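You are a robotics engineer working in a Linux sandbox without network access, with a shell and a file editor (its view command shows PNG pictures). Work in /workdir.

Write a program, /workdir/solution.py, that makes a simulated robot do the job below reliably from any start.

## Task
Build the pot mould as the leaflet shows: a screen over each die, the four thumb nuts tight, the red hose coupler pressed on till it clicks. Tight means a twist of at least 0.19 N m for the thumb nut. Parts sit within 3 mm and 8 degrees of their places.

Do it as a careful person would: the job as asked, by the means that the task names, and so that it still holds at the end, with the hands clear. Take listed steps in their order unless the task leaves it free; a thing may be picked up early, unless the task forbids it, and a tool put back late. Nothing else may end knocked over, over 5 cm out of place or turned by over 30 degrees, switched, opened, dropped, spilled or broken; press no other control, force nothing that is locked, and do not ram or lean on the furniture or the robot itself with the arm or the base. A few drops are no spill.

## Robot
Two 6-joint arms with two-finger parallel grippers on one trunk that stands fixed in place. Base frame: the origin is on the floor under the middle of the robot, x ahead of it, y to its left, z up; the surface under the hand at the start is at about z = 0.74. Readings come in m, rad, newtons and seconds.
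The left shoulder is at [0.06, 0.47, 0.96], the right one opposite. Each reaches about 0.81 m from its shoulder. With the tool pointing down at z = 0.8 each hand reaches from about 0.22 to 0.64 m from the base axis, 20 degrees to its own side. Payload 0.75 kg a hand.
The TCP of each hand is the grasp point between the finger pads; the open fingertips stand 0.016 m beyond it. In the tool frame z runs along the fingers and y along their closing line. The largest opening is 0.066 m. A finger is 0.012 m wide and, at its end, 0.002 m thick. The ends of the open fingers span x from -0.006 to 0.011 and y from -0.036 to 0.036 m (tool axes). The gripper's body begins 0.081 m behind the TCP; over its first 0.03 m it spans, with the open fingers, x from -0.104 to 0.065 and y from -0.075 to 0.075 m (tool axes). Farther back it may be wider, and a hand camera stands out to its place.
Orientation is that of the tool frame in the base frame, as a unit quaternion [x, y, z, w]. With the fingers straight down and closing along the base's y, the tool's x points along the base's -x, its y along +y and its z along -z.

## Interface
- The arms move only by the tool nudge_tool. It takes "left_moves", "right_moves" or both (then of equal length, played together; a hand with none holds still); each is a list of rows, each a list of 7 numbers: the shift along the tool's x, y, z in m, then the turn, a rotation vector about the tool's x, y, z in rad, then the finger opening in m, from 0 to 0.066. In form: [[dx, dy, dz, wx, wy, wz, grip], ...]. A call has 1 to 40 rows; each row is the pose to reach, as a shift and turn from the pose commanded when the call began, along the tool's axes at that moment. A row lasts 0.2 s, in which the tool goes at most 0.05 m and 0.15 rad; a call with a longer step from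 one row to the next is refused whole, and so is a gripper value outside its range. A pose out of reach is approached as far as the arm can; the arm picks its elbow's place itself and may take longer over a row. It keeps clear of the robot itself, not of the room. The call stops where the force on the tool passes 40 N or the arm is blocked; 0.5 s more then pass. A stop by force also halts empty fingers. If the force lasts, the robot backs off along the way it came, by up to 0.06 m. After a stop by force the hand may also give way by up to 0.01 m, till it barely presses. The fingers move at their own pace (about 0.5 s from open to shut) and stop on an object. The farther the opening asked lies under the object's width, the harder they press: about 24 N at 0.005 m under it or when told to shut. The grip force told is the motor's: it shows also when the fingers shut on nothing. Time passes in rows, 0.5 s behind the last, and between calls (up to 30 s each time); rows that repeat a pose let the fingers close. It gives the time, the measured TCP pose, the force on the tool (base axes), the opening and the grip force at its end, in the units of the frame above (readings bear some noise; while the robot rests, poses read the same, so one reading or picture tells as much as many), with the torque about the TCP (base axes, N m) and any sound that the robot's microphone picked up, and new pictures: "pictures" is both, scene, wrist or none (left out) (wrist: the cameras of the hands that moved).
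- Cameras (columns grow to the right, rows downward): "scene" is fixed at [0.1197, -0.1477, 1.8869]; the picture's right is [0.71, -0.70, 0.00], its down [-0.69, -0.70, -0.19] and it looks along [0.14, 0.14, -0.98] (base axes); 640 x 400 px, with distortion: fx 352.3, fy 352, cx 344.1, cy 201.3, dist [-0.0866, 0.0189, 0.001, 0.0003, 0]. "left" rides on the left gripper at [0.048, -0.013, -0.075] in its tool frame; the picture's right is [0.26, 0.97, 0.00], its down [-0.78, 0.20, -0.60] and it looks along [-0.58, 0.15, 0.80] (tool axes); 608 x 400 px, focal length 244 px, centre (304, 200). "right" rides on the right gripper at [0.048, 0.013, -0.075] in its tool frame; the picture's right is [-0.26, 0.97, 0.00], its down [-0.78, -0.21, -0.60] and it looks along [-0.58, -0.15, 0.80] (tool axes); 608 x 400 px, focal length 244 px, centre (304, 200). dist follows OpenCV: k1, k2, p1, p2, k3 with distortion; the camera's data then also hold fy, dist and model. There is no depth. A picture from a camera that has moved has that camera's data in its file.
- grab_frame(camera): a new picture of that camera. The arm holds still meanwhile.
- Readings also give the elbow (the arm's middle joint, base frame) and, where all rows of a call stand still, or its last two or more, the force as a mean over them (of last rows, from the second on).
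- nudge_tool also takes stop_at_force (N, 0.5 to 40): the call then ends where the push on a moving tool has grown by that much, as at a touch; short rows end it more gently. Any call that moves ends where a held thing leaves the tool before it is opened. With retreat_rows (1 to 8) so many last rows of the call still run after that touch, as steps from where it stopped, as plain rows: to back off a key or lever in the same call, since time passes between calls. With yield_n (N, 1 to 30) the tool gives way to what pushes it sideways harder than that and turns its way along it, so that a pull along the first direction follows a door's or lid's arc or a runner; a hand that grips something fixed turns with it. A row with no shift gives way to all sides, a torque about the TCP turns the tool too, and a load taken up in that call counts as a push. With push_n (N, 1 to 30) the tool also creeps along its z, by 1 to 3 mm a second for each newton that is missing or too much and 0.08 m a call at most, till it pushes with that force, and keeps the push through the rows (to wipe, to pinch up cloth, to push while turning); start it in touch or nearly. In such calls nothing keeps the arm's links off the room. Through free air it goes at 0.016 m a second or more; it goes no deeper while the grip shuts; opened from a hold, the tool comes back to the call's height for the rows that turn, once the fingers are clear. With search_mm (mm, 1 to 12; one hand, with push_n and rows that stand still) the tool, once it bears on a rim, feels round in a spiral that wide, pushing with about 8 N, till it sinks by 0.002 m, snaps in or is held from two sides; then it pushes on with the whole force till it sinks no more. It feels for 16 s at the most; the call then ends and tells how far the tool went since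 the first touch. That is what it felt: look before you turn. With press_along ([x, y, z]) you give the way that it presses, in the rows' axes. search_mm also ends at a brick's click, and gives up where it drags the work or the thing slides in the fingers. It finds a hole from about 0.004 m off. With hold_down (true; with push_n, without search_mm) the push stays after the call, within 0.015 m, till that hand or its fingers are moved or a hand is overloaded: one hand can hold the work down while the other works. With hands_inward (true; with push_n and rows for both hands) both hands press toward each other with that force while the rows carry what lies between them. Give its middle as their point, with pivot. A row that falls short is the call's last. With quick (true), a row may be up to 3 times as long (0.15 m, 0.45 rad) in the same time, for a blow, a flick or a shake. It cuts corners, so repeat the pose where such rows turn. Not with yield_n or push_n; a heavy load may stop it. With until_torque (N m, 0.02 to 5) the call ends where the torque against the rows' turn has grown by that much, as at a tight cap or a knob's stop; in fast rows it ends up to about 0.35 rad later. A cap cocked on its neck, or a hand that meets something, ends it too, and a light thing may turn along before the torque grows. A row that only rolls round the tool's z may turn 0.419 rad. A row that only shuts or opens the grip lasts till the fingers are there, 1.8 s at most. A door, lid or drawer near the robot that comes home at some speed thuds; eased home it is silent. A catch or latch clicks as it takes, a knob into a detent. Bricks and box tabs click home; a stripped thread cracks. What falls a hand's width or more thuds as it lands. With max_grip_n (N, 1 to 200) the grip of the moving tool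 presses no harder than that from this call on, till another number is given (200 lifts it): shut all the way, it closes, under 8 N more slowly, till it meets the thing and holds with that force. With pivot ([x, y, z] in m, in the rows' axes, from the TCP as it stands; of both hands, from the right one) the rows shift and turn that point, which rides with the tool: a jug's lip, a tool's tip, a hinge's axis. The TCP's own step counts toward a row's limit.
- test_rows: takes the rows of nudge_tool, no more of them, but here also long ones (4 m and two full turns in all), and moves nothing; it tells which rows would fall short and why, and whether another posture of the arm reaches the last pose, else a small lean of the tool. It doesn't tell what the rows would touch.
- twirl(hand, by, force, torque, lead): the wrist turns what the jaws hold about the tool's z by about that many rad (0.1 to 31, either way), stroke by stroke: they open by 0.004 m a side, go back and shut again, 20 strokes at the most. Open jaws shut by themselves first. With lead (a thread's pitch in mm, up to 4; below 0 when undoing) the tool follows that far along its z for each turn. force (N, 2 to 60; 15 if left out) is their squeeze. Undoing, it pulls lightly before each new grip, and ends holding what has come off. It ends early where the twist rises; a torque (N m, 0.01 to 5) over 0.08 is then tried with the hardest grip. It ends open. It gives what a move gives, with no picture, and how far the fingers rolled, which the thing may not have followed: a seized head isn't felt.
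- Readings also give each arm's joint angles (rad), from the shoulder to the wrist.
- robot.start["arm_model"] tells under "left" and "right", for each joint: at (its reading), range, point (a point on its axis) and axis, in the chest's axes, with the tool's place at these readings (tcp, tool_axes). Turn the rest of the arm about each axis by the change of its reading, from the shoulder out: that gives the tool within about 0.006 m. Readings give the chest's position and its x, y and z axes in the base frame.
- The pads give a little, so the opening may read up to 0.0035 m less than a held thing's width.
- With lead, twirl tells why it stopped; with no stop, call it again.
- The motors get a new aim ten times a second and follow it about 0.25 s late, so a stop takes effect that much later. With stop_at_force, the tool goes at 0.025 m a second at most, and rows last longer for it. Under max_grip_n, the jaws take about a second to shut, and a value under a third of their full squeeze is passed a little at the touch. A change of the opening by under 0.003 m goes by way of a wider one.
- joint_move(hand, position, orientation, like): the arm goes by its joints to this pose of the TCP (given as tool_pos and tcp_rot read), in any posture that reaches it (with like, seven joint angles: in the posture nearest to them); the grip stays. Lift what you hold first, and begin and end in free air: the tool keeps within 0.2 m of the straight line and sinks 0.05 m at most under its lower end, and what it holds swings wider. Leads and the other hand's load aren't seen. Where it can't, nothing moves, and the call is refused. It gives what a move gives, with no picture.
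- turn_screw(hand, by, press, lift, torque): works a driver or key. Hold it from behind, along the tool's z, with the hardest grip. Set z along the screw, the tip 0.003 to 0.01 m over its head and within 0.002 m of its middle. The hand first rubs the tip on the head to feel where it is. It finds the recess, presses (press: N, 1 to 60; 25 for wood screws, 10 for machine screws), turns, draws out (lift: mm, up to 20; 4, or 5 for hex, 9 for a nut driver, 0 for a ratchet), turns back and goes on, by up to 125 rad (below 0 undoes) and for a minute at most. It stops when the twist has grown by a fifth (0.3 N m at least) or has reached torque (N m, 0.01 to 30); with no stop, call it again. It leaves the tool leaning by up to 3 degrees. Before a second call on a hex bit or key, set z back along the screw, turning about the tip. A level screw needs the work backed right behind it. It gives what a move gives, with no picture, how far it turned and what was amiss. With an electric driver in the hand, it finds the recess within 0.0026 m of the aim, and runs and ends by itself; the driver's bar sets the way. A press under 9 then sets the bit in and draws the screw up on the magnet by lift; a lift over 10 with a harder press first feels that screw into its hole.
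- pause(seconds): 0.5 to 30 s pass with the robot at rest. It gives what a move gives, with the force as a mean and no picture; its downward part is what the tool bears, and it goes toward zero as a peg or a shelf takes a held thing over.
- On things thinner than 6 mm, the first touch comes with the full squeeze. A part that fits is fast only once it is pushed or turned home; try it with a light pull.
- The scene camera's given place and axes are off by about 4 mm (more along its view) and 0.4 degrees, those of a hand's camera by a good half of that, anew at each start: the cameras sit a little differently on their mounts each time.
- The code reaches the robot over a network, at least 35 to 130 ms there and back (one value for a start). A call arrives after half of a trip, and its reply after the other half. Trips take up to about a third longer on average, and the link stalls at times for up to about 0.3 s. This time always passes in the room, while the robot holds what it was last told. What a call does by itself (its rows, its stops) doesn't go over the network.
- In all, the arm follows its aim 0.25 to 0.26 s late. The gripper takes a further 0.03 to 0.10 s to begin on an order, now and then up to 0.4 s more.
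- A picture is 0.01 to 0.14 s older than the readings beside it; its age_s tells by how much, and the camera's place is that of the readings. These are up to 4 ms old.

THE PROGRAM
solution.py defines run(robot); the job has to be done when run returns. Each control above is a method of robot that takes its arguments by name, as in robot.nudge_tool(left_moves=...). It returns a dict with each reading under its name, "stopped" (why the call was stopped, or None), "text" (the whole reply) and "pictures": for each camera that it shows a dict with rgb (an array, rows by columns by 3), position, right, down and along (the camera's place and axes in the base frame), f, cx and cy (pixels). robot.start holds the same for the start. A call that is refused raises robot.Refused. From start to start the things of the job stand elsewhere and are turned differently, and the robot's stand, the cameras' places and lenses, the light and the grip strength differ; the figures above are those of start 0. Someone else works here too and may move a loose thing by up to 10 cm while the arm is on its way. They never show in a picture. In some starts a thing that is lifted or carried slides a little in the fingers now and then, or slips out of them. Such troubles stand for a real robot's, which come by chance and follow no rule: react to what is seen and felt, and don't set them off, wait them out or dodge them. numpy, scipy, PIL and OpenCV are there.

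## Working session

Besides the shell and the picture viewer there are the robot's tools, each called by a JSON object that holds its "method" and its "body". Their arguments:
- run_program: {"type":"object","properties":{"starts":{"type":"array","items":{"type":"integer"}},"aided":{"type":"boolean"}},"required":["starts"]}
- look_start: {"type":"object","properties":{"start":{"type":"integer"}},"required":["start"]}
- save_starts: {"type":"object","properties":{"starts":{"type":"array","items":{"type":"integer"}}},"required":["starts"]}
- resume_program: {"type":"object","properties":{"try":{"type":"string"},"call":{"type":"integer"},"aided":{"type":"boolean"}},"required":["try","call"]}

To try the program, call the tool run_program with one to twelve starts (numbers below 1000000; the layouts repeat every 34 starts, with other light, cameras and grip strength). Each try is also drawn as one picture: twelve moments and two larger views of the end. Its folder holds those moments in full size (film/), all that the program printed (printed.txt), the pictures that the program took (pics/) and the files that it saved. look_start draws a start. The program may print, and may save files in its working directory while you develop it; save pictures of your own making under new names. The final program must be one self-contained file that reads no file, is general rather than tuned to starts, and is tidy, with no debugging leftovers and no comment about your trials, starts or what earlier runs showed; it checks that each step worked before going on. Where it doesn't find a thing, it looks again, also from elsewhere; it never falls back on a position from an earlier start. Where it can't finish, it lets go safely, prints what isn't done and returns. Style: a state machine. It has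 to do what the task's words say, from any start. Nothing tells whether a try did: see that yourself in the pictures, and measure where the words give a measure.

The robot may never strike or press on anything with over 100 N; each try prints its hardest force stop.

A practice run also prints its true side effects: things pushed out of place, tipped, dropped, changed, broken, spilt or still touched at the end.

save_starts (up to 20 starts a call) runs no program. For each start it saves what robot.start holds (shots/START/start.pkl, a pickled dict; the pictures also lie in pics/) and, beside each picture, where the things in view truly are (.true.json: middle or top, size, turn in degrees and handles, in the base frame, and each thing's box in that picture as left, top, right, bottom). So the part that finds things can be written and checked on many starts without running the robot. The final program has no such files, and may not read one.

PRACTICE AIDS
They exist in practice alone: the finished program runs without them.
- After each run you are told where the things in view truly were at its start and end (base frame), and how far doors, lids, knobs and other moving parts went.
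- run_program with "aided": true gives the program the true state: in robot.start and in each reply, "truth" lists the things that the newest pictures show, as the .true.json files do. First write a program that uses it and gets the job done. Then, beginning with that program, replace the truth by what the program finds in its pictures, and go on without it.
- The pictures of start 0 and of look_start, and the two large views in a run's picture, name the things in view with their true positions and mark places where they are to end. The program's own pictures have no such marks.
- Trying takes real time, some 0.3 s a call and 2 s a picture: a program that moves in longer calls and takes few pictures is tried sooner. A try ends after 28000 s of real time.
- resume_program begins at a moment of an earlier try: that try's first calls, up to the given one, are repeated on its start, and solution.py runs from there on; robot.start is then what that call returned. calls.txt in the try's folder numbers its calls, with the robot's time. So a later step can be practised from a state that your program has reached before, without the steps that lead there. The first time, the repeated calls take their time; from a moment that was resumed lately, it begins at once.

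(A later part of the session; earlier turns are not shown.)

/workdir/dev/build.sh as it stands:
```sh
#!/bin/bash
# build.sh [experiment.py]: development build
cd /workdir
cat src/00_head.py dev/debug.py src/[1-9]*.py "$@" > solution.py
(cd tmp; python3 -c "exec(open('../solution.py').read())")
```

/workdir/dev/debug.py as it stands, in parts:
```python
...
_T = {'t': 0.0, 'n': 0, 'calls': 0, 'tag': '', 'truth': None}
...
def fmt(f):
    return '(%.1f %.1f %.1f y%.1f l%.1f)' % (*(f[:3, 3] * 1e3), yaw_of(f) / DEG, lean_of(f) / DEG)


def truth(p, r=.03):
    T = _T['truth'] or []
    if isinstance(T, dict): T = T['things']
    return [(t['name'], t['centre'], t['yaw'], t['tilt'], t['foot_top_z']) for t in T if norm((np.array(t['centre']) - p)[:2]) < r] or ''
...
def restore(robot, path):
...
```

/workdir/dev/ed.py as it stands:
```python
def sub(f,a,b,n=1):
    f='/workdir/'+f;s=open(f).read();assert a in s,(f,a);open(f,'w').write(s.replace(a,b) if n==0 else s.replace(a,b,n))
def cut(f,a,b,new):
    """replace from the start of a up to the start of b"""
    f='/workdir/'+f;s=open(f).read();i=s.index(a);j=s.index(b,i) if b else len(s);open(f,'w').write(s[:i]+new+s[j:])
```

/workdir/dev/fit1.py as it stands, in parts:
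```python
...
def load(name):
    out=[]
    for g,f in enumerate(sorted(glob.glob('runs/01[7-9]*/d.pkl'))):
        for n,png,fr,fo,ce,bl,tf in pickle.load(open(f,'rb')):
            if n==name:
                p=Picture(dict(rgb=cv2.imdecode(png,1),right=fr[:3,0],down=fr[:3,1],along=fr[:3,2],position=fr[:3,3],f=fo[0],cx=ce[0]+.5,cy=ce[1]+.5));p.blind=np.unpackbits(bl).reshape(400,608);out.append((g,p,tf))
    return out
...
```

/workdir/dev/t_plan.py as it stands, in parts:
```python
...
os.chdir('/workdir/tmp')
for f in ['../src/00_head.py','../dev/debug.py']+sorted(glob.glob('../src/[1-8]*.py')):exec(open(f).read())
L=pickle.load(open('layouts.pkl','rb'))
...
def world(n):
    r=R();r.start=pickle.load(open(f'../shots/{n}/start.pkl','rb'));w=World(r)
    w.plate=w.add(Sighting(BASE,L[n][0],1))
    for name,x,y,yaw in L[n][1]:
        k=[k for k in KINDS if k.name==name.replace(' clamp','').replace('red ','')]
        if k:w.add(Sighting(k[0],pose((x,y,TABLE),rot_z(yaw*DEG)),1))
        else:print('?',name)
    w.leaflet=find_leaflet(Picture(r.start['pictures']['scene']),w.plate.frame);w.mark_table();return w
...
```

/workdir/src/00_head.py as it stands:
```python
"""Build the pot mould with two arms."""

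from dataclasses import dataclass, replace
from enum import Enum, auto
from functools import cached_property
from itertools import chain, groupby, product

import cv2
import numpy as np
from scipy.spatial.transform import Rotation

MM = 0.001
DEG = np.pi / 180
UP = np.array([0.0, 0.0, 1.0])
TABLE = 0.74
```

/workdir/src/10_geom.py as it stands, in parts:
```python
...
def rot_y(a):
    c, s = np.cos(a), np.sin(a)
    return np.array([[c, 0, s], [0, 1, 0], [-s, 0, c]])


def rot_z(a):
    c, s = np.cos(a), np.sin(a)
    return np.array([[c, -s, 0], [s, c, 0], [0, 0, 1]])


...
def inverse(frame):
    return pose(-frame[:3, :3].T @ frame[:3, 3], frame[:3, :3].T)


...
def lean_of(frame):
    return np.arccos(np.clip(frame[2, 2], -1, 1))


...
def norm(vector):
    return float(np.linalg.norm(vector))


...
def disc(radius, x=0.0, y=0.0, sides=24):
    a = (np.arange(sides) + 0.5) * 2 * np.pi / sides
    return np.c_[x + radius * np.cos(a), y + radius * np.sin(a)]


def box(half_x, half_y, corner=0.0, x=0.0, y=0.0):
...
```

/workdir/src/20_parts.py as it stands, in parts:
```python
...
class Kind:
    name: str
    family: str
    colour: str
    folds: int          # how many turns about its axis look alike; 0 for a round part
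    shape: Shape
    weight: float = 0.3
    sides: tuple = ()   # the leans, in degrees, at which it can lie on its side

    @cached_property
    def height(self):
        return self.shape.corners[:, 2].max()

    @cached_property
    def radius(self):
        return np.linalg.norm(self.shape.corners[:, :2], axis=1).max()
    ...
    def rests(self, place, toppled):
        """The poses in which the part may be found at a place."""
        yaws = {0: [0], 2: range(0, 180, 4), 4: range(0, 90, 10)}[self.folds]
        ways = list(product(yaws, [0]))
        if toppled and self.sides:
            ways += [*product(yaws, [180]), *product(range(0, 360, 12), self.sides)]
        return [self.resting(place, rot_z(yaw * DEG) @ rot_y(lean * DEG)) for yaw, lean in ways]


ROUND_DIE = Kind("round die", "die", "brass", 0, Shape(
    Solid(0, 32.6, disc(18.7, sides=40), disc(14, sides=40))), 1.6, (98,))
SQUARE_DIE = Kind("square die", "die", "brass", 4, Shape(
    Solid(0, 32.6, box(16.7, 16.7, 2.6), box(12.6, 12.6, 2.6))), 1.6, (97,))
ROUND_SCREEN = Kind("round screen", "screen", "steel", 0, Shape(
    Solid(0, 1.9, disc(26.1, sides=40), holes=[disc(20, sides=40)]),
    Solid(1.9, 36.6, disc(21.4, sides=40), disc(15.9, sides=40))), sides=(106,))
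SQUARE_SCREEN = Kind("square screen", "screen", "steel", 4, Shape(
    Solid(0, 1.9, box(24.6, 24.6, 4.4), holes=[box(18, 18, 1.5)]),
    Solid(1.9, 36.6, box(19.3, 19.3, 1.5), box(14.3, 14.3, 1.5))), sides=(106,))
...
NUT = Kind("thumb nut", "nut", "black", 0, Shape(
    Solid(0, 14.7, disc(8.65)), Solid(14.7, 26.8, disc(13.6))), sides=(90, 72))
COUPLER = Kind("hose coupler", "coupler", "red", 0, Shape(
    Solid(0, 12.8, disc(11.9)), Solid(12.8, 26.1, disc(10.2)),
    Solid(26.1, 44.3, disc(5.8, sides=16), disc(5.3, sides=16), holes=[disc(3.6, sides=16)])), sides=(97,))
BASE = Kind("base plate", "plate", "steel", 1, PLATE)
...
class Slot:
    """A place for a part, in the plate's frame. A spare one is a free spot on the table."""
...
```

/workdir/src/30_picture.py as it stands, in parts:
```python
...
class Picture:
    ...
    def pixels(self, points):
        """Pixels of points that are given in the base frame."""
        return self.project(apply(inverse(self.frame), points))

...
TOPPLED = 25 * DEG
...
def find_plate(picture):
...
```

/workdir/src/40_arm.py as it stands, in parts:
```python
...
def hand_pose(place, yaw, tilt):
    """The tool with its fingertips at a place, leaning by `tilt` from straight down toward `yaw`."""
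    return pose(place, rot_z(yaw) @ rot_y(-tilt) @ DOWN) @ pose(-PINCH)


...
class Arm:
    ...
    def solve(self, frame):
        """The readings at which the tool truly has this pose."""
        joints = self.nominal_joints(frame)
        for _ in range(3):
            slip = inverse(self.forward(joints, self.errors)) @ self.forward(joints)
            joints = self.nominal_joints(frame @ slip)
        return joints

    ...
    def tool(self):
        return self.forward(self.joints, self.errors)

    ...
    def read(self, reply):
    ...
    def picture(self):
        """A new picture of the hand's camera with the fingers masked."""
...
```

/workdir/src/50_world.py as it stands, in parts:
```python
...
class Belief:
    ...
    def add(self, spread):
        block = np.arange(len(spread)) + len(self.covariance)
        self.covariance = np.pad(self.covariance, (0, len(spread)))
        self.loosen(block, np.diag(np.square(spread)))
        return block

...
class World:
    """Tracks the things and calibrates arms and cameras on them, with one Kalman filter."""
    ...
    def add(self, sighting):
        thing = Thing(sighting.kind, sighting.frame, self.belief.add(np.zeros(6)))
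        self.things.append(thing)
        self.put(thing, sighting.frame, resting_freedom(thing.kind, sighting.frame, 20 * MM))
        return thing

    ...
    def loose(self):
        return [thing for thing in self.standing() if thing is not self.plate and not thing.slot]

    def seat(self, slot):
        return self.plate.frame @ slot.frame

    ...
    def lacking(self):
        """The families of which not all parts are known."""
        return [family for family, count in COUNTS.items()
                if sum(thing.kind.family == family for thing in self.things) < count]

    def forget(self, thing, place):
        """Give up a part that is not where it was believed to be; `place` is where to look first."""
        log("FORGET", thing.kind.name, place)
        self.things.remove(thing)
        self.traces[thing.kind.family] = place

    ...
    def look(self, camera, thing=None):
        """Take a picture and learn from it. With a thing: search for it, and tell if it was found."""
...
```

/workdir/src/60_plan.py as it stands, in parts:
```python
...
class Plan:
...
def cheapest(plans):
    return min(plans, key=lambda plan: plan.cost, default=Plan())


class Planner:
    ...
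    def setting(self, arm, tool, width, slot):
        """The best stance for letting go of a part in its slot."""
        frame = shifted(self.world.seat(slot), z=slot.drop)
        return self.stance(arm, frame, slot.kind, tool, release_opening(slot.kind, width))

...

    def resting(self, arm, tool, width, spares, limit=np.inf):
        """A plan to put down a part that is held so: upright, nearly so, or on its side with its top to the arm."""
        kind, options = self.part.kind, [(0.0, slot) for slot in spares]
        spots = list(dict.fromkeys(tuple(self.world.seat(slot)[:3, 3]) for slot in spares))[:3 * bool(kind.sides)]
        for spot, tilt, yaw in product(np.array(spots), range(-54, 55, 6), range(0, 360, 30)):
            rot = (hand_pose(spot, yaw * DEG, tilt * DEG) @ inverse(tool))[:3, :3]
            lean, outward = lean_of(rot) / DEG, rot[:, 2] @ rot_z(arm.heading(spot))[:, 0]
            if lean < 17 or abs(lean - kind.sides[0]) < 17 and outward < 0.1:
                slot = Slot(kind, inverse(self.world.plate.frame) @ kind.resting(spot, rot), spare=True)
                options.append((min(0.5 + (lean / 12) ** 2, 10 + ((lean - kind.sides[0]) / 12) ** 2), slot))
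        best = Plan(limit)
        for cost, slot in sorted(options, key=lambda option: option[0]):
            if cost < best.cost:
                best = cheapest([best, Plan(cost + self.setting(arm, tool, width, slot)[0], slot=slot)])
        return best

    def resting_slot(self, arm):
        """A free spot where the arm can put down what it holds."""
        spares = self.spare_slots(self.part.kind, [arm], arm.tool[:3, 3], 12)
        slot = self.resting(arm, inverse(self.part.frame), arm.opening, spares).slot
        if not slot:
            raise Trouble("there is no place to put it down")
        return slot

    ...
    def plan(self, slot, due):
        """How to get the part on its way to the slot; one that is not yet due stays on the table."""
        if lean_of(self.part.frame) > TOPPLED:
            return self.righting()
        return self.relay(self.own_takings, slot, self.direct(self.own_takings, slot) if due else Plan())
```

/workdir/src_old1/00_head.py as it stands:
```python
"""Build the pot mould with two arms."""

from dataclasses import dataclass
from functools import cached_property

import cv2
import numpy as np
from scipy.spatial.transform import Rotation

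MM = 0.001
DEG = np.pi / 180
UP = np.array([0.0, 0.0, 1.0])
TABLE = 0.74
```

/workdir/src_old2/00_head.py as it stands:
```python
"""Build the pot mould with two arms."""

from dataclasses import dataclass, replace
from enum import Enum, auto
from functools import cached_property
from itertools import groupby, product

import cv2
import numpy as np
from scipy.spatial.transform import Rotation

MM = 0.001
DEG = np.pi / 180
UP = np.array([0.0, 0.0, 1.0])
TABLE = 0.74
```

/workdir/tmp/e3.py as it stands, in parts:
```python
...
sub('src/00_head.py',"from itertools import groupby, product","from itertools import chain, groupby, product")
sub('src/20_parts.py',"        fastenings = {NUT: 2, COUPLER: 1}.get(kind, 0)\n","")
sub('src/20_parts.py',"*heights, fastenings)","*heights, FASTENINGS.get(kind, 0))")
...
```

```bash
cd /workdir && export OMP_NUM_THREADS=1 && PYTHONPATH=dev python3 - <<'E'
from ed import *
f='src/60_plan.py'
cut(f,"    def resting(self, arm, tool, width, spares","    def resting_slot",'''    def resting(self, arm, tool, width, spares, limit=np.inf):
        """A plan to put down a part that is held so: upright, nearly so, or lying where it can be stood up."""
        kind, options = self.part.kind, [(0.0, slot) for slot in spares]
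        spots = list(dict.fromkeys(tuple(self.world.seat(slot)[:3, 3]) for slot in spares))[:3 * bool(kind.sides)]
        for spot, tilt, yaw in product(np.array(spots), range(-54, 55, 6), range(0, 360, 30)):
            rot = (hand_pose(spot, yaw * DEG, tilt * DEG) @ inverse(tool))[:3, :3]
            lean = lean_of(rot) / DEG
            if lean < 17 or abs(lean - kind.sides[0]) < 17:
                slot = Slot(kind, inverse(self.world.plate.frame) @ kind.resting(spot, rot), spare=True)
                options.append((min(0.5 + (lean / 12) ** 2, 8 + ((lean - kind.sides[0]) / 12) ** 2), slot))
        best = Plan(limit)
        for cost, slot in sorted(options, key=lambda option: option[0]):
            lying = lean_of(slot.frame) > TOPPLED
            if cost + 3 * lying < best.cost:
                cost += self.setting(arm, tool, width, slot)[0]
                if lying and cost + 3 < best.cost:
                    takings = self.takings(self.world.seat(slot), kind, [arm])
                    cost += cheapest(plan for plan in takings if plan.grip.tool[2, 2] < -0.45).cost - 3
                best = cheapest([best, Plan(cost + 3 * lying, slot=slot)])
        return best

''')
E
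timeout 550 python3 dev/t_right.py 2>&1 | cut -c1-300 | head -50; ls runs/019_start20 | head -20; ls runs/019_start20/pics | wc -l; ls runs/019_start20/v0{19,20,21}*.jpg
```

```text
[0.43 0.03 0.74]
round die [0.6  0.21] 98 0 2.3s l c8.5 pick t4 h12 -> lean 96 t6 | l c2.7 pick t-38 h16 -> lean 6 t57
round die [0.6  0.21] 98 90 0.7s l c0.3 pick t50 h16 -> lean 0 t-48
round die [0.6  0.21] 98 180 0.6s l c1.9 pick t50 h16 -> lean 0 t-48
round die [0.6  0.21] 180 20 2.0s l c10.0 pick t54 h13 -> lean 96 t-30 | l c3.8 pick t38 h16 -> lean 12 t-48
square die [0.47 0.25] 97 0 0.7s l c2.8 pick t-31 h17 -> lean 12 t54
square die [0.47 0.25] 97 90 1.3s l c1.3 pick t49 h16 -> lean 0 t-48
square die [0.47 0.25] 97 180 1.1s l c3.9 pick t43 h16 -> lean 6 t-48
square die [0.47 0.25] 180 20 1.2s l c9.8 pick t-48 h13 -> lean 96 t36 | l c2.8 pick t-37 h16 -> lean 6 t54
round screen [ 0.29 -0.46] 106 0 1.5s r c1.6 pick t-46 h22 -> lean 0 t60
round screen [ 0.29 -0.46] 106 90 1.7s r c1.6 pick t-46 h22 -> lean 0 t60
round screen [ 0.29 -0.46] 106 180 2.1s r c10.8 pick t-2 h2 -> lean 108 t-0 | r c3.7 pick t-46 h22 -> lean 0 t60
round screen [ 0.29 -0.46] 180 20 2.5s r c8.5 pick t-54 h3 -> lean 108 t18 | r c1.6 pick t-46 h22 -> lean 0 t60
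square screen [ 0.36 -0.2 ] 106 0 1.1s r c1.7 pick t-46 h22 -> lean 0 t60
square screen [ 0.36 -0.2 ] 106 90 0.8s r c4.5 pick t-40 h22 -> lean 12 t54
square screen [ 0.36 -0.2 ] 106 180 1.1s r c2.6 pick t-46 h22 -> lean 0 t60
square screen [ 0.36 -0.2 ] 180 20 1.6s r c10.1 pick t-54 h3 -> lean 108 t18 | r c2.2 pick t-46 h22 -> lean 0 t60
thumb nut [0.33 0.24] 90 0 3.7s l c1.7 pick t-36 h19 -> lean 0 t54
thumb nut [0.33 0.24] 90 90 4.3s l c1.5 pick t-42 h19 -> lean 0 t48
thumb nut [0.33 0.24] 90 180 4.5s l c2.0 pick t-42 h19 -> lean 0 t48
thumb nut [0.33 0.24] 72 0 4.3s l c1.0 pick t-30 h19 -> lean 0 t42
thumb nut [0.33 0.24] 72 90 2.6s l c1.2 pick t24 h19 -> lean 0 t-48
thumb nut [0.33 0.24] 72 180 2.4s l c2.0 pick t24 h19 -> lean 0 t-48
thumb nut [0.33 0.24] 180 20 5.0s l c11.8 pick t-48 h7 -> lean 96 t36 | l c3.6 pick t-48 h19 -> lean 0 t42
hose coupler [0.25 0.01] 97 0 3.3s l c2.4 pick t-31 h20 -> lean 12 t56
hose coupler [0.25 0.01] 97 90 3.5s l c3.6 pick t-43 h19 -> lean 0 t54
hose coupler [0.25 0.01] 97 180 3.6s r c0.8 pick t49 h19 -> lean 0 t-48
hose coupler [0.25 0.01] 180 20 3.6s l c8.8 pick t-54 h9 -> lean 96 t30 | l c2.4 pick t-31 h20 -> lean 12 t56
calls.txt
film
film.png
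job0041.pkl
job0055.pkl
job0080.pkl
job0096.pkl
job0098.pkl
job0099.pkl
job0111.pkl
job0131.pkl
job0175.pkl
log.txt
pics
printed.txt
solution.py
trace.txt
v0007_s.jpg
v0007_s.pkl
v0011_r.jpg
140
runs/019_start20/v0191_l.jpg
runs/019_start20/v0194_l.jpg
runs/019_start20/v0197_l.jpg
runs/019_start20/v0200_l.jpg
runs/019_start20/v0203_l.jpg
runs/019_start20/v0206_l.jpg
runs/019_start20/v0209_l.jpg
runs/019_start20/v0212_l.jpg
runs/019_start20/v0214_s.jpg
runs/019_start20/v0217_l.jpg
```

```bash
cd /workdir && ls runs/019_start20/pics | head -12; ls runs/019_start20/pics | tail -4; cat runs/019_start20/pics/$(ls runs/019_start20/pics | tail -2 | head -1) | head -c 700; echo; grep -n grab runs/019_start20/calls.txt | head -5; grep -c grab runs/019_start20/calls.txt; ls runs/019_start20/v*.pkl | wc -l; cat dev/t_det.py
```

```text
000_left.json
000_left.png
000_right.json
000_right.png
000_scene.json
000_scene.png
007_scene.json
007_scene.png
008_scene.json
008_scene.png
009_scene.json
009_scene.png
276_right.json
276_right.png
279_right.json
279_right.png
{"position": [0.2564, -0.1478, 0.98], "right": [-0.691, 0.7228, -0.0129], "down": [0.6736, 0.6502, 0.3515], "along": [0.2624, 0.2341, -0.9361], "f": 244.5, "cx": 304.0, "cy": 200.0, "age_s": 0.055}
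5:5 12.2 s grab_frame
6:6 13.2 s grab_frame
7:7 13.8 s grab_frame
9:9 29.6 s grab_frame
11:11 30.8 s grab_frame
67
63
import sys,pickle,json,glob,time
for f in ['00_head','10_geom','20_parts','30_picture']:exec(open(f'/workdir/src/{f}.py').read())
np.set_printoptions(linewidth=200,suppress=True,precision=3)
for s in sys.argv[1:]:
    t=time.time();d=pickle.load(open(f'shots/{s}/start.pkl','rb'));pic=Picture(d['pictures']['scene'])
    th={}
    for f in glob.glob(f'shots/{s}/pics/*.true.json'):
        for x in json.load(open(f))['things']:th[tuple(x['centre'])]=x
    p=find_plate(pic);known=np.zeros_like(pic.blind);I=inverse(pic.frame)
    for so in PLATE.solids:pic.cover(known,apply(I@p.frame,so.corners),1)
    scr=[(PLATE,I@p.frame)];out=''
    for fam in COUNTS:
        S=sorted([identify(pic,fam,pl,scr,known) for pl in colour_spots(pic,fam,known)],key=lambda s:-s.merit);K=[]
        out+=' |'+fam[0]
        for x in S:
            if x.merit<.3 or any(norm(x.frame[:2,3]-k.frame[:2,3])<(.08 if fam=='bar' else .03) for k in K):continue
            K.append(x);n=min(th.values(),key=lambda t:norm(x.frame[:2,3]-t['centre'][:2]));e=norm(x.frame[:2,3]-n['centre'][:2])
            out+=' %d%s'%(x.merit*100,'?' if e>.025 else '' if n['name'][:5]==x.kind.name[:5] else 'X')
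            if x.merit>.5:
                for so in x.kind.shape.solids:pic.cover(known,apply(I@x.frame,so.corners),1)
    print(s,p.frame[:2,3],'%.1f %.2f'%(yaw_of(p.frame)/DEG,p.merit),n['foot_top_z'][0],out,'%.0fs'%(time.time()-t),flush=True)
```

```bash
cd /workdir && export OMP_NUM_THREADS=1 && cat > dev/replay.py <<'E'
"""replay.py RUN START: helpers to restore a job and replay looks on saved pictures"""
import pickle,sys,time,glob,os,json,re
from PIL import Image
os.chdir('/workdir/tmp')
for f in ['../src/00_head.py','../dev/debug.py']+sorted(glob.glob('../src/[1-9]*.py')):exec(open(f).read())
_LOG=sys.stdout
class Replay:
    Refused=KeyError
    def __init__(s,run,start,call):
        s.d=d=f'../runs/{run}_start{start}/'
        calls=[int(l.split()[0]) for l in open(d+'calls.txt') if 'grab_frame' in l]
        s.pics=dict(zip(calls,sorted([p for p in glob.glob(d+'pics/*.png') if '/000_' not in p],key=lambda p:int(os.path.basename(p).split('_')[0]))))
        cp=[p for p in sorted(glob.glob(d+'job*.pkl')) if int(p[-8:-4])<=call][-1]
        s.job=restore(s,cp);s.w=s.job.world
        for a in s.w.arms:a.wait=lambda:None
    def grab_frame(s,camera):
        p=s.pics[s.call];D=json.load(open(p[:-3]+'json'));D['rgb']=np.array(Image.open(p).convert('RGB'));return {'pictures':{camera:D}}
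    def at(s,call):
        s.call=call;_T['calls']=call
        f=glob.glob(s.d+'v%04d_*.pkl'%call)[0];V=pickle.load(open(f,'rb'));_T['truth']=V[4]
        if f[-5]=='s':return s.w.scene
        a=s.w.arms[f[-5]=='r'];a.errors[-6:]=0;a.joints=a.solve(V[0]@inverse(a.mount));a.opening=V[2];return a
    def looks(s,a=0,b=9999):
        return [c for c in sorted(int(os.path.basename(p)[1:5]) for p in glob.glob(s.d+'v*.pkl')) if a<=c<=b]
E
cat > dev/t_top.py <<'E'
exec(open('/workdir/dev/replay.py').read())
r=Replay('019',20,175);w=r.w
print([a.held for a in w.arms],w.traces,w.lacking(),r.job.state)
for a in w.arms:
    if a.held:w.forget(a.held,a.tool[:3,3]);a.held=None
for c in r.looks(175,230):
    t=time.time();n=list(w.things);w.look(r.at(c));print('%.1fs'%(time.time()-t))
    for th in w.things:
        if th not in n:print('NEW',th.kind.name,fmt(th.frame),th.middle*1e3,truth(th.middle));w.things.remove(th)
E
timeout 550 python3 dev/t_top.py 2>&1 | cut -c1-260 | head -90
```

```text
[None, None] {'die': array([0.39, 0.31, 0.86])} [] State.CHOOSE
[175 0s]   look v0175_r merit 0.64 shake 0.1mm 0.02deg
0.3s
[179 0s]   look v0179_l merit 0.80 shake 0.1mm 0.01deg
0.1s
[182 0s]   look v0182_l merit 0.75 shake 0.1mm 0.05deg die19:0.23/1.00
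0.1s
[185 0s]   look v0185_l merit 0.67 shake 0.1mm 0.02deg
0.1s
[188 0s]   seek square die ['r98 0.56', 'r0 0.39', 'r0 0.40', 'r180 0.34', 's0 0.94', 's0 0.94', 's0 0.94', 's0 0.94', 's0 0.94', 's97 0.51'] [-0.24  0.   -0.  ]
[188 0s]   seek square die ['r98 0.74', 'r98 0.74', 'r178 0.45', 'r98 0.44', 's97 0.66', 's97 0.64', 's180 0.50', 's0 0.50', 's0 0.51', 's97 0.50'] [-2.53 -1.59  0.38]
[188 0s]   look v0188_l merit 0.84 shake 0.1mm 0.04deg
0.9s
[191 0s]   look v0191_l merit 0.79 shake 0.2mm 0.04deg
0.1s
[194 0s]   look v0194_l merit 0.85 shake 0.2mm 0.04deg
0.1s
[197 0s]   look v0197_l merit 0.65 shake 0.2mm 0.03deg
0.2s
[200 0s]   look v0200_l merit 0.69 shake 0.1mm 0.02deg
0.1s
[203 0s]   look v0203_l merit 0.68 shake 0.1mm 0.02deg
0.1s
[206 0s]   look v0206_l merit 0.81 shake 0.1mm 0.03deg
0.1s
[209 0s]   look v0209_l merit 0.83 shake 0.1mm 0.02deg
0.1s
[212 0s]   look v0212_l merit 0.84 shake 0.1mm 0.02deg
0.1s
[214 0s]   look v0214_s merit 0.68 shake 3.5mm 0.36deg coupler12:0.35/1.00 screen18:0.36/1.00
0.2s
[217 0s]   look v0217_l merit 0.83 shake 0.2mm 0.01deg
0.1s
[220 0s]   look v0220_l merit 0.87 shake 0.1mm 0.04deg
0.1s
[223 0s]   look v0223_l merit 0.79 shake 0.1mm 0.03deg
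0.2s
[226 0s]   look v0226_l merit 0.72 shake 0.0mm 0.01deg
0.1s
[229 0s]   look v0229_l merit 0.69 shake 0.2mm 0.03deg
0.1s
```

```bash
cd /workdir && export OMP_NUM_THREADS=1 && cat > dev/t_top.py <<'E'
exec(open('/workdir/dev/replay.py').read())
r=Replay('019',20,175);w=r.w
tiles=[]
for c in r.looks(175,230):
    cam=r.at(c);w.look(cam)
    for th in w.things:
        if lean_of(th.frame)>TOPPLED and th.share>.5 and cam is not w.scene:
            print(c,th.kind.name,fmt(th.frame),th.middle*1e3,'%.2f'%th.quality,truth(th.middle))
            p=cam.picture();u=p.pixels(th.middle);d=norm(th.middle-p.frame[:3,3]);h=int(.04*244/d)
            im=cv2.imread('v%04d_%s.jpg'%(c,cam.side[0]))
            a=cv2.resize(cv2.getRectSubPix(im,(4*h,4*h),tuple(2*u)),(250,250),interpolation=cv2.INTER_CUBIC)
            b=cv2.resize(cv2.getRectSubPix(p.rgb[:,:,::-1].copy(),(2*h,2*h),tuple(u)),(250,250),interpolation=cv2.INTER_CUBIC)
            tiles.append(np.vstack([a,b]))
cv2.imwrite('m.png',np.hstack(tiles[:6]))
E
timeout 550 python3 dev/t_top.py 2>&1 | grep -v '^\[' | cut -c1-260 | head -30
```

```text
188 round die (439.7 457.1 758.9 y-116.4 l97.4) [432.76 442.49 756.83] 0.80 [('round die', [0.428, 0.442, 0.756], -1.0, 98, [0.731, 0.782])]
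191 round die (439.4 457.1 759.2 y-116.1 l97.8) [432.57 442.52 756.96] 0.77 [('round die', [0.428, 0.442, 0.756], -1.0, 98, [0.731, 0.782])]
194 round die (439.4 457.2 758.6 y-116.3 l97.9) [432.52 442.59 756.38] 0.91 [('round die', [0.428, 0.442, 0.756], -1.0, 98, [0.731, 0.782])]
206 round die (439.4 457.3 758.7 y-116.2 l97.9) [432.51 442.65 756.43] 0.72 [('round die', [0.428, 0.442, 0.756], -1.0, 98, [0.731, 0.782])]
209 round die (439.4 457.2 758.4 y-116.2 l97.6) [432.49 442.6  756.28] 0.79 [('round die', [0.428, 0.442, 0.756], -1.0, 98, [0.731, 0.782])]
212 round die (439.3 457.2 758.4 y-116.2 l97.7) [432.46 442.62 756.23] 0.81 [('round die', [0.428, 0.442, 0.756], -1.0, 98, [0.731, 0.782])]
217 round die (439.4 457.2 758.4 y-116.1 l97.7) [432.49 442.6  756.19] 0.78 [('round die', [0.428, 0.442, 0.756], -1.0, 98, [0.731, 0.782])]
226 round die (439.3 457.2 758.4 y-116.1 l97.6) [432.48 442.61 756.25] 0.77 [('round die', [0.428, 0.442, 0.756], -1.0, 98, [0.731, 0.782])]
```

View /workdir/tmp/m.png

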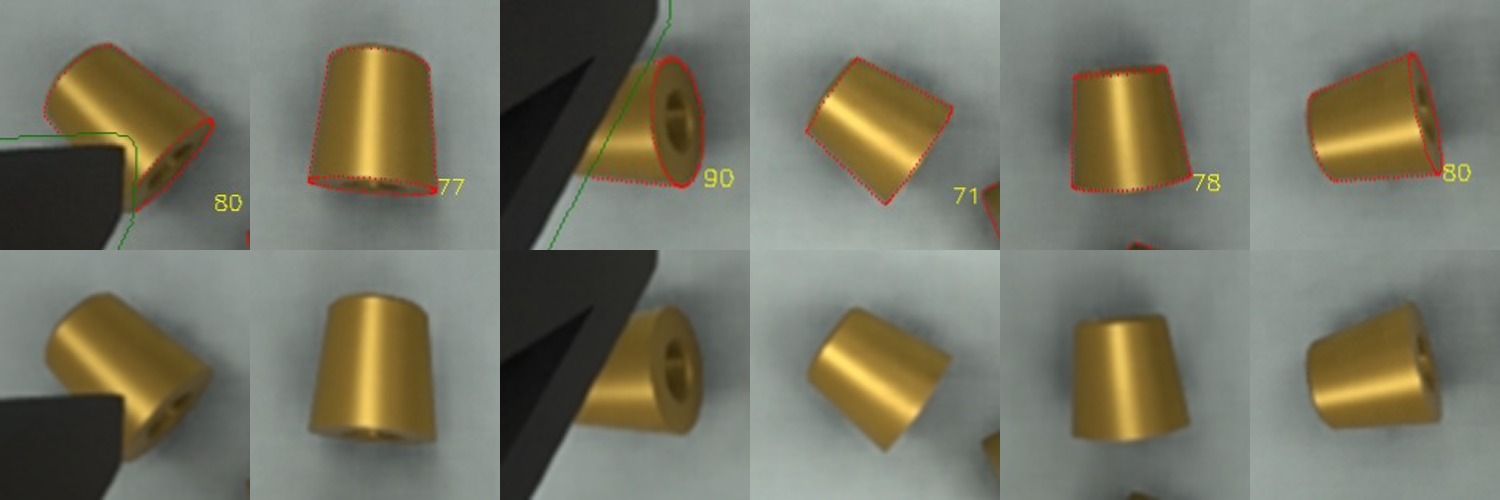

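```bash
cd /workdir && export OMP_NUM_THREADS=1 && grep -n "TROUBLE\|FORGET" runs/019_start13/log.txt | head -12; cat > dev/t_top.py <<'E'
exec(open('/workdir/dev/replay.py').read())
r=Replay('019',13,549);w=r.w
print([a.held for a in w.arms],w.traces,w.lacking(),r.job.state,_T['calls'])
for a in w.arms:
    if a.held:w.forget(a.held,a.tool[:3,3]);a.held=None
tiles=[]
for c in r.looks(_T['calls']+1,600):
    cam=r.at(c);t=time.time();w.look(cam);print('%.1fs'%(time.time()-t)) if time.time()-t>1 else 0
    for th in w.things:
        if lean_of(th.frame)>TOPPLED and th.share>.5 and cam is not w.scene:
            print(c,th.kind.name,fmt(th.frame),th.middle*1e3,'%.2f'%th.quality,truth(th.middle))
            p=cam.picture();u=p.pixels(th.middle);d=norm(th.middle-p.frame[:3,3]);h=int(.05*244/d)
            im=cv2.imread('v%04d_%s.jpg'%(c,cam.side[0]))
            a=cv2.resize(cv2.getRectSubPix(im,(4*h,4*h),tuple(2*u)),(300,300),interpolation=cv2.INTER_CUBIC)
            b=cv2.resize(cv2.getRectSubPix(p.rgb[:,:,::-1].copy(),(2*h,2*h),tuple(u)),(300,300),interpolation=cv2.INTER_CUBIC)
            tiles.append((d,np.vstack([a,b])))
cv2.imwrite('m.png',np.hstack([t for d,t in sorted(tiles,key=lambda x:x[0])[:5]]))
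E
timeout 550 python3 dev/t_top.py 2>&1 | cut -c1-260 | head -60
```

```text
404:[403 559s] TROUBLE it is not to be seen
536:[544 752s] TROUBLE the right arm fell short: stopped in row 14 (right hand): the held thing left the tool; the commanded pose is now the measured one
538:[544 752s] FORGET square screen [ 0.51 -0.15  0.85]
543:[549 761s] FORGET hose coupler [ 0.41 -0.14  0.74]
591:[595 829s] FORGET square screen [ 0.39 -0.19  0.74]
593:[595 829s] TROUBLE it is not where it was
607:[609 858s] FORGET square screen [ 0.39 -0.19  0.74]
609:[609 858s] TROUBLE it is not where it was
623:[623 887s] FORGET square screen [ 0.39 -0.19  0.74]
625:[623 887s] TROUBLE it is not where it was
639:[637 916s] FORGET square screen [ 0.39 -0.19  0.74]
641:[637 916s] TROUBLE it is not where it was
[None, None] {'screen': array([ 0.51, -0.15,  0.85])} ['screen'] State.CHOOSE 545
[549 0s]   seek hose coupler ['h0 0.28'] [0.79 0.42 0.  ]
[549 0s] FORGET hose coupler [ 0.41 -0.14  0.76]
[549 0s] sighted square screen (384.4 -184.1 776.6 y93.4 l178.1) 0.59
[549 0s]   look v0549_r merit 0.65 shake 0.1mm 0.10deg
549 square screen (384.4 -184.1 776.6 y78.3 l178.0) [ 384.25 -184.74  758.33] 0.68 [('square screen', [0.381, -0.185, 0.758], 172.0, 180, [0.74, 0.777])]
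[554 0s]   seek square screen ['r179 0.28', 'r0 0.24', 'r178 0.30', 'r107 0.19', 's179 0.46', 's179 0.50', 's178 0.40', 's179 0.43', 's179 0.41', 's179 0.39'] [ 0.41  1.61 -0.24]
[554 0s]   look v0554_r merit 0.62 shake 0.4mm 0.03deg
554 square screen (384.5 -182.6 776.5 y145.6 l178.6) [ 384.68 -182.98  758.16] 0.56 [('square screen', [0.381, -0.185, 0.758], 172.0, 180, [0.74, 0.777])]
[560 0s]   look v0560_r merit 0.60 shake 0.3mm 0.08deg
560 square screen (384.4 -183.0 776.5 y145.7 l178.6) [ 384.62 -183.45  758.23] 0.57 [('square screen', [0.381, -0.185, 0.758], 172.0, 180, [0.74, 0.777])]
[563 0s]   seek thumb nut ['t0 0.23'] [-15.09  11.32  -0.  ]
[563 0s] FORGET thumb nut [0.48 0.29 0.75]
[563 0s]   look v0563_r merit 0.59 shake 0.0mm 0.03deg die3:0.02/0.81
1.0s
[567 0s]   look v0567_r merit 0.61 shake 0.2mm 0.02deg die3:0.05/0.75 die5:0.33/0.93
[579 0s] sighted thumb nut (479.3 318.0 748.3 y-98.7 l71.9) 0.65
[579 0s]   look v0579_r merit 0.65 shake 0.1mm 0.01deg die5:0.15/1.00
1.0s
579 thumb nut (479.4 317.7 748.2 y-99.1 l71.8) [477.12 305.21 752.43] 0.71 [('thumb nut', [0.473, 0.288, 0.754], 19.0, 0, [0.74, 0.768])]
[584 0s] sighted hose coupler (412.5 -144.8 783.3 y-136.4 l176.8) 0.55
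[584 0s]   look v0584_r merit 0.74 shake 0.3mm 0.09deg
584 hose coupler (412.8 -144.6 783.0 y-120.2 l176.9) [ 412.18 -143.54  760.83] 0.59 
[587 0s]   look v0587_r merit 0.69 shake 0.1mm 0.02deg die5:0.18/0.75
587 square screen (383.8 -184.8 777.4 y139.5 l178.6) [ 383.96 -185.22  759.14] 0.61 [('square screen', [0.381, -0.185, 0.758], 172.0, 180, [0.74, 0.777])]
[590 0s]   seek hose coupler ['h0 0.50', 'h174 0.59', 'h175 0.58', 'h99 0.30'] [-0.72  3.87 -0.7 ]
[590 0s]   look v0590_r merit 0.68 shake 0.4mm 0.08deg screen12:0.00/0.50
590 square screen (383.7 -185.0 777.5 y125.7 l179.0) [ 383.79 -185.28  759.2 ] 0.70 [('square screen', [0.381, -0.185, 0.758], 172.0, 180, [0.74, 0.777])]
590 hose coupler (413.7 -139.5 782.0 y24.2 l173.3) [ 411.15 -140.01  759.96] 0.64 
[592 0s]   look v0592_s merit 0.61 shake 2.7mm 0.17deg die5:0.34/1.00 screen12:0.01/1.00 screen14:0.36/1.00 screen15:0.37/1.00 screen16:0.35/1.00 nut18:0.11/1.00 coupler19:0.26/1.00
[595 0s]   seek hose coupler ['h0 0.59', 'h97 0.50', 'h97 0.28', 'h97 0.47'] [-1.92  1.36 -0.47]
[595 0s]   look v0595_r merit 0.69 shake 0.3mm 0.05deg die5:0.24/0.71
595 square screen (383.7 -185.0 777.3 y118.0 l179.1) [ 383.77 -185.24  759.05] 0.67 [('square screen', [0.381, -0.185, 0.758], 172.0, 180, [0.74, 0.777])]
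[598 0s]   seek square screen ['r0 0.07', 's0 0.02', 's0 0.02'] [-17.37  14.15  -0.  ]
[598 0s] FORGET square screen [ 0.31 -0.24  0.76]
[598 0s] sighted square screen (404.6 -201.8 764.6 y171.7 l106.8) 0.31
[598 0s]   look v0598_r merit 0.58 shake 0.2mm 0.05deg
1.8s
598 square screen (383.7 -185.0 777.3 y114.3 l179.1) [ 383.78 -185.23  759.03] 0.81 [('square screen', [0.381, -0.185, 0.758], 172.0, 180, [0.74, 0.777])]
```

View /workdir/tmp/m.png

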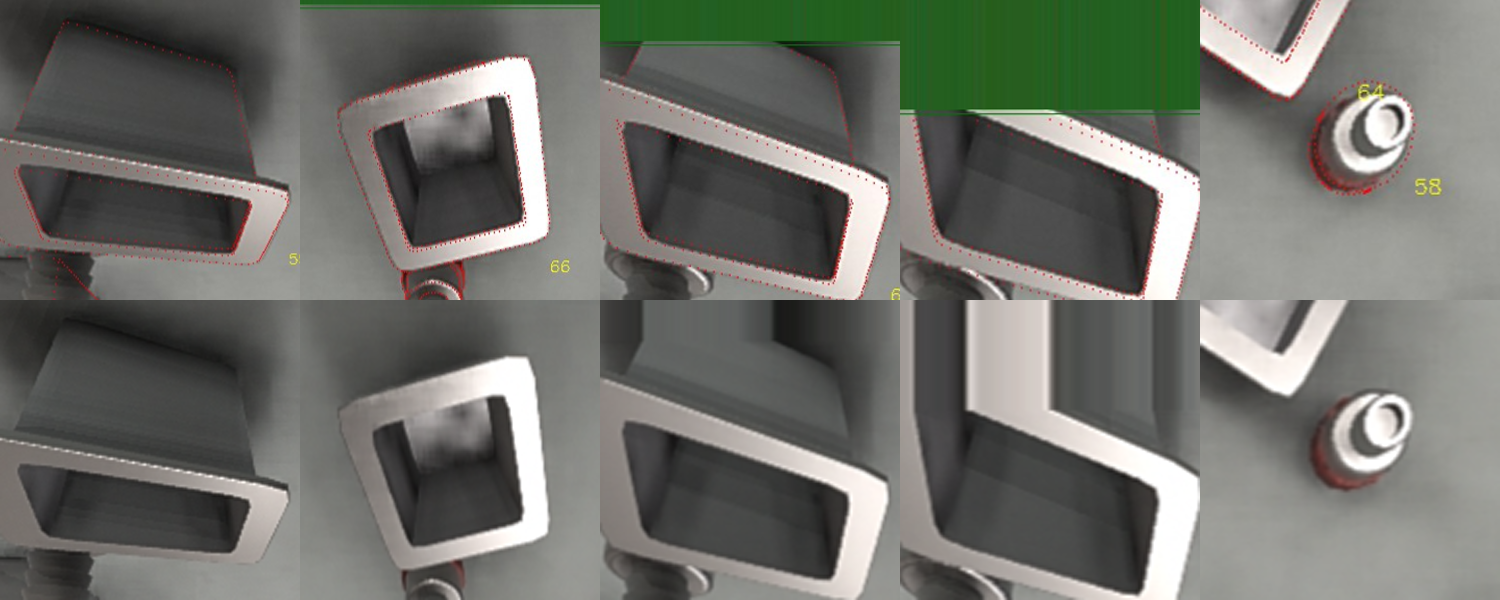

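```bash
cd /workdir && sed -n 543,575p runs/019_start13/log.txt | cut -c1-220
```

```text
[549 761s] FORGET hose coupler [ 0.41 -0.14  0.74]
[549 761s]   look v0549_r merit 0.50 shake 0.2mm 0.10deg
[549 761s] GRASP
[549 761s]   plan square screen (306.6 -240.5 740.0 y43.6 l0.0) right cost 2.7 tilt 40 [ 0.  0. 25.] to (-32.0 0.0 32.0 y0.0 l0.0) [ 0.37  0.54  2.05  0.78  1.02 -2.51]
[551 765s]   settle [ 3.63 -0.36  0.39]
[552 766s]   settle [ 0.51 -0.48 -0.48]
[554 767s]   seek square screen ['r 0.43', 's 0.68', 's 0.67'] [-0.43  0.02 -0.35  1.    3.04 -2.91]
[554 767s]   look v0554_r merit 0.64 shake 0.1mm 0.06deg
[555 768s]   settle [-0.38 -0.15  0.98]
[557 771s]   shut [ 1.08  0.92 -0.42] F [-1. -1.  1.] M [ 0.01 -0.04 -0.04] open 33.1 sq 25 [('square screen', [0.305, -0.24, 0.759], -138.0, 0, [0.74, 0.777])]
[558 773s] CARRY
[560 774s]   held square screen 0.80 ['0.44', '0.47', '0.59'] [  1.42  -0.17   0.93  29.71  -9.2  -14.19]
[560 774s]   look v0560_r merit 0.73 shake 0.2mm 0.12deg
[560 774s]   carry cost 0.9 yaw 91 tilt 38 [ 0.8   1.11  0.7   0.59  0.92 -1.03] F [-0. -0. -1.] M [ 0.05 -0.03  0.  ] open 33.1 sq 24
[561 779s] ALIGN
[563 780s]   held square screen 0.77 ['0.77', '0.64', '0.62'] [ 0.19  0.31 -0.55 -0.87 -1.76 -0.12]
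[563 780s]   look v0563_r merit 0.76 shake 0.2mm 0.05deg
[564 781s]   settle [ 0.19 -0.86 -0.64]
[565 782s]   settle [ 0.04 -0.28 -0.03]
[567 783s]   held square screen 0.75 ['0.75', '0.68', '0.63'] [-0.11 -0.14 -0.1  -1.95  4.06  5.74]
[567 783s]   look v0567_r merit 0.75 shake 0.4mm 0.03deg
[568 785s]   settle [ 0.06 -1.03  1.04]
[569 786s]   settle [1.24 0.32 1.08]
[570 786s]   settle [ 0.53 -0.35  0.16]
[571 787s]   settle [ 1.07 -0.26 -0.42]
[572 788s]   settle [-0.02 -0.79 -0.91]
[572 788s]   over [-0.09 -0.83 36.6 ] F [-1. -2. -1.] M [ 0.   -0.05 -0.03] open 33.1 sq 25 [('square die', [0.463, 0.08, 0.789], 90.0, 0, [0.772, 0.806]), ('square screen', [0.463, 0.079, 0.827], -180.0, 2, [0.808, 0.84
[572 788s] INSERT
[573 790s]   wiggle 0.0 [-1.25 -2.64 22.36] F [-1. -2.  0.] M [-0.04  0.03 -0.02] open 33.1 sq 25
[574 791s]   wiggle 0.0 [0.09 0.25 0.07] F [-1. -2.  4.] M [-0.11 -0.06 -0.01] open 33.0 sq 25
[574 791s] RELEASE
[579 796s]   look v0579_r merit 0.75 shake 0.4mm 0.03deg
[579 796s] VERIFY
```

```bash
cd /workdir && export OMP_NUM_THREADS=1 && PYTHONPATH=dev python3 - <<'E'
from ed import *
f='src/20_parts.py'
sub(f,"    sides: tuple = ()   # the leans, in degrees, at which it can lie on its side","    leans: tuple = ()   # at which it can rest when it has toppled, in degrees; the first is on its side")
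sub(f,'''        ways = list(product(yaws, [0]))
        if toppled and self.sides:
            ways += [*product(yaws, [180]), *product(range(0, 360, 12), self.sides)]
        return [self.resting(place, rot_z(yaw * DEG) @ rot_y(lean * DEG)) for yaw, lean in ways]
''','''        return [self.resting(place, rot_z(yaw * DEG) @ rot_y(lean * DEG))
                for lean in (0, *self.leans * toppled) for yaw in (range(0, 360, 12) if lean % 180 else yaws)]
''')
sub(f,"1.6, (98,))","1.6, (98, 180))")
sub(f,"1.6, (97,))","1.6, (97, 180))")
sub(f,"sides=(106,)","leans=(106, 180)",0)
sub(f,"sides=(90, 72)","leans=(90, 72, 180)")
sub(f,"sides=(97,)","leans=(97,)")
sub(f,"holes=[disc(20, sides=40)]","holes=[disc(19.4, sides=40)]")
sub(f,"holes=[box(18, 18, 1.5)]","holes=[box(17.4, 17.4, 1.5)]")
E
sed -i 's/kind\.sides/kind.leans/g' src/*.py; grep -n "\.sides\|\.leans" src/*.py | cut -c1-170; dev/build.sh; cat > dev/t_det.py <<'E'
import pickle,sys,time,glob,os,json
os.chdir('/workdir/tmp')
for f in ['../src/00_head.py','../dev/debug.py']+sorted(glob.glob('../src/[1-8]*.py')):exec(open(f).read())
class R:
    def grab_frame(s,camera):return s.start
record=lambda *a:None
for s in sys.argv[1:]:
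    t=time.time();r=R();r.start=pickle.load(open(f'../shots/{s}/start.pkl','rb'));w=World(r)
    th={}
    for f in glob.glob(f'../shots/{s}/pics/*.true.json'):
        for x in json.load(open(f))['things']:th[tuple(x['centre'])]=x
    p=find_plate(w.scene.picture());w.plate=w.add(p);w.look(w.scene);out=''
    for x in w.loose():
        n=min(th.values(),key=lambda t:norm(x.frame[:2,3]-t['centre'][:2]));e=norm(x.frame[:2,3]-n['centre'][:2])
        out+=' %s%d%s'%(x.kind.family[0],x.quality*100,'?' if e>.025 else '' if n['name'].replace('red ','')[:5]==x.kind.name[:5] else 'X')
    print(s,'%.2f'%p.merit,w.lacking(),out,'%.0fs'%(time.time()-t),flush=True)
E
(python3 dev/t_det.py 0 1 2 3 4 5 6 7 8 9 | cut -c1-220) & python3 dev/t_det.py 10 11 12 13 14 15 16 17 18 19 | cut -c1-220; wait
```

```text
src/20_parts.py:57:                for lean in (0, *self.leans * toppled) for yaw in (range(0, 360, 12) if lean % 180 else yaws)]
src/50_world.py:227:            if lean_of(thing.frame) > TOPPLED or kind.leans and kind.family in self.traces and not thing.sure:
src/60_plan.py:267:        spots = list(dict.fromkeys(tuple(self.world.seat(slot)[:3, 3]) for slot in spares))[:3 * bool(kind.leans)]
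src/60_plan.py:271:            if lean < 17 or abs(lean - kind.leans[0]) < 17:
src/60_plan.py:273:                options.append((min(0.5 + (lean / 12) ** 2, 8 + ((lean - kind.leans[0]) / 12) ** 2), slot))
10 0.56 ['die', 'nut']  b84 b81 d92 d88 d89 d86 d79 n88? n91 n64 c44? s77 s76 s67 s48 s49 s41X 10s
11 0.33 ['screen']  b79 b74 d89 d88 d81X d82X d86 d81X n71 n67? n65? n71 c60? s54 s50 s53 s42 s41X 10s
12 0.37 ['coupler', 'screen']  b85 b64X d90 d89 d89 d85 d83 d80X n87 n77 n72? n67? s62 s44 s37X 8s
13 0.60 ['die', 'coupler', 'screen']  b77 b68 d84 d81 n90 n86 n89? n83? s66 s45 10s
14 0.54 ['die', 'nut', 'screen']  b79 b58 d88 d85 d85 d85 n85? n95 n64? c32? s49 s47 s44 9s
15 0.53 ['die', 'coupler', 'screen']  b76 b55 d89 d85 d72X n89 n73? n72? n39? s71 s71 s55 s43 s37 8s
16 0.49 ['die', 'coupler', 'screen']  b82 b75 d82 d79 d76 d78 d70 n80 n88? n82 n87? s71 s68 s67 s60 s48 10s
17 0.52 ['die', 'coupler', 'screen']  b82 b54 d88 d76 d62 n90? n91 n88 n59? s70 s63 s47 9s
18 0.61 ['die', 'nut', 'coupler', 'screen']  b81 b75 d83 d84 d76 d78 n87 n67? s85 s67 s52 s48 s42 12s
19 0.43 ['die', 'coupler', 'screen']  b81 b73 d86 d84 d78 d81 n89 n82? n64? n55 s65 s65 s58 s44? s38? 11s
0 0.53 ['die', 'screen']  b66 b58 d78 d71 d71 n94? n65? n91 n84? c42? s64 s37 11s
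1 0.50 ['die', 'coupler', 'screen']  b79 b64 d88 d86 d80 d64 n89? n91 n83? n64? s72 s60 s48 s46 s42? 10s
2 0.42 ['coupler', 'screen']  b80 b74 d90 d85 d82 d78 d78 d79 n88? n87 n85 n66? s65 s49 s50 s35X 10s
3 0.45 ['die', 'coupler', 'screen']  b77 b75 d86 d86 d80 d80 n92? n86 n92 n85? s61 s55 s41X s37? 10s
4 0.62 ['die', 'screen']  b79 b68 d88 d78 d77 n89 n91? n87 n57? c46? s73 s73 s45 9s
5 0.59 ['bar', 'die', 'screen']  b80 d85 d80 d86 d79 d79 n85? n85 n84? n49? c36? s72 s61 s38 8s
6 0.48 ['bar', 'coupler', 'screen']  b77 d89 d87 d87 d86 d77 d76 n86? n88? n88 n88 s53 s45 s43 s37 8s
7 0.45 ['bar', 'die', 'coupler']  b72 d86 d88 d82 d81 n92? n91? n63? n63 s70 s67 s62 s50 s42 s35X 9s
8 0.47 ['die', 'screen']  b75 b61 d85 d85 d78 d85 d75 n90? n80 n89 n47? c43? s43X s45 s43 10s
9 0.47 ['die', 'coupler', 'screen']  b77 b70 d78 d79X d70X n85? n96 n80 n95? s66 s63 s58 s43X s41 11s
```

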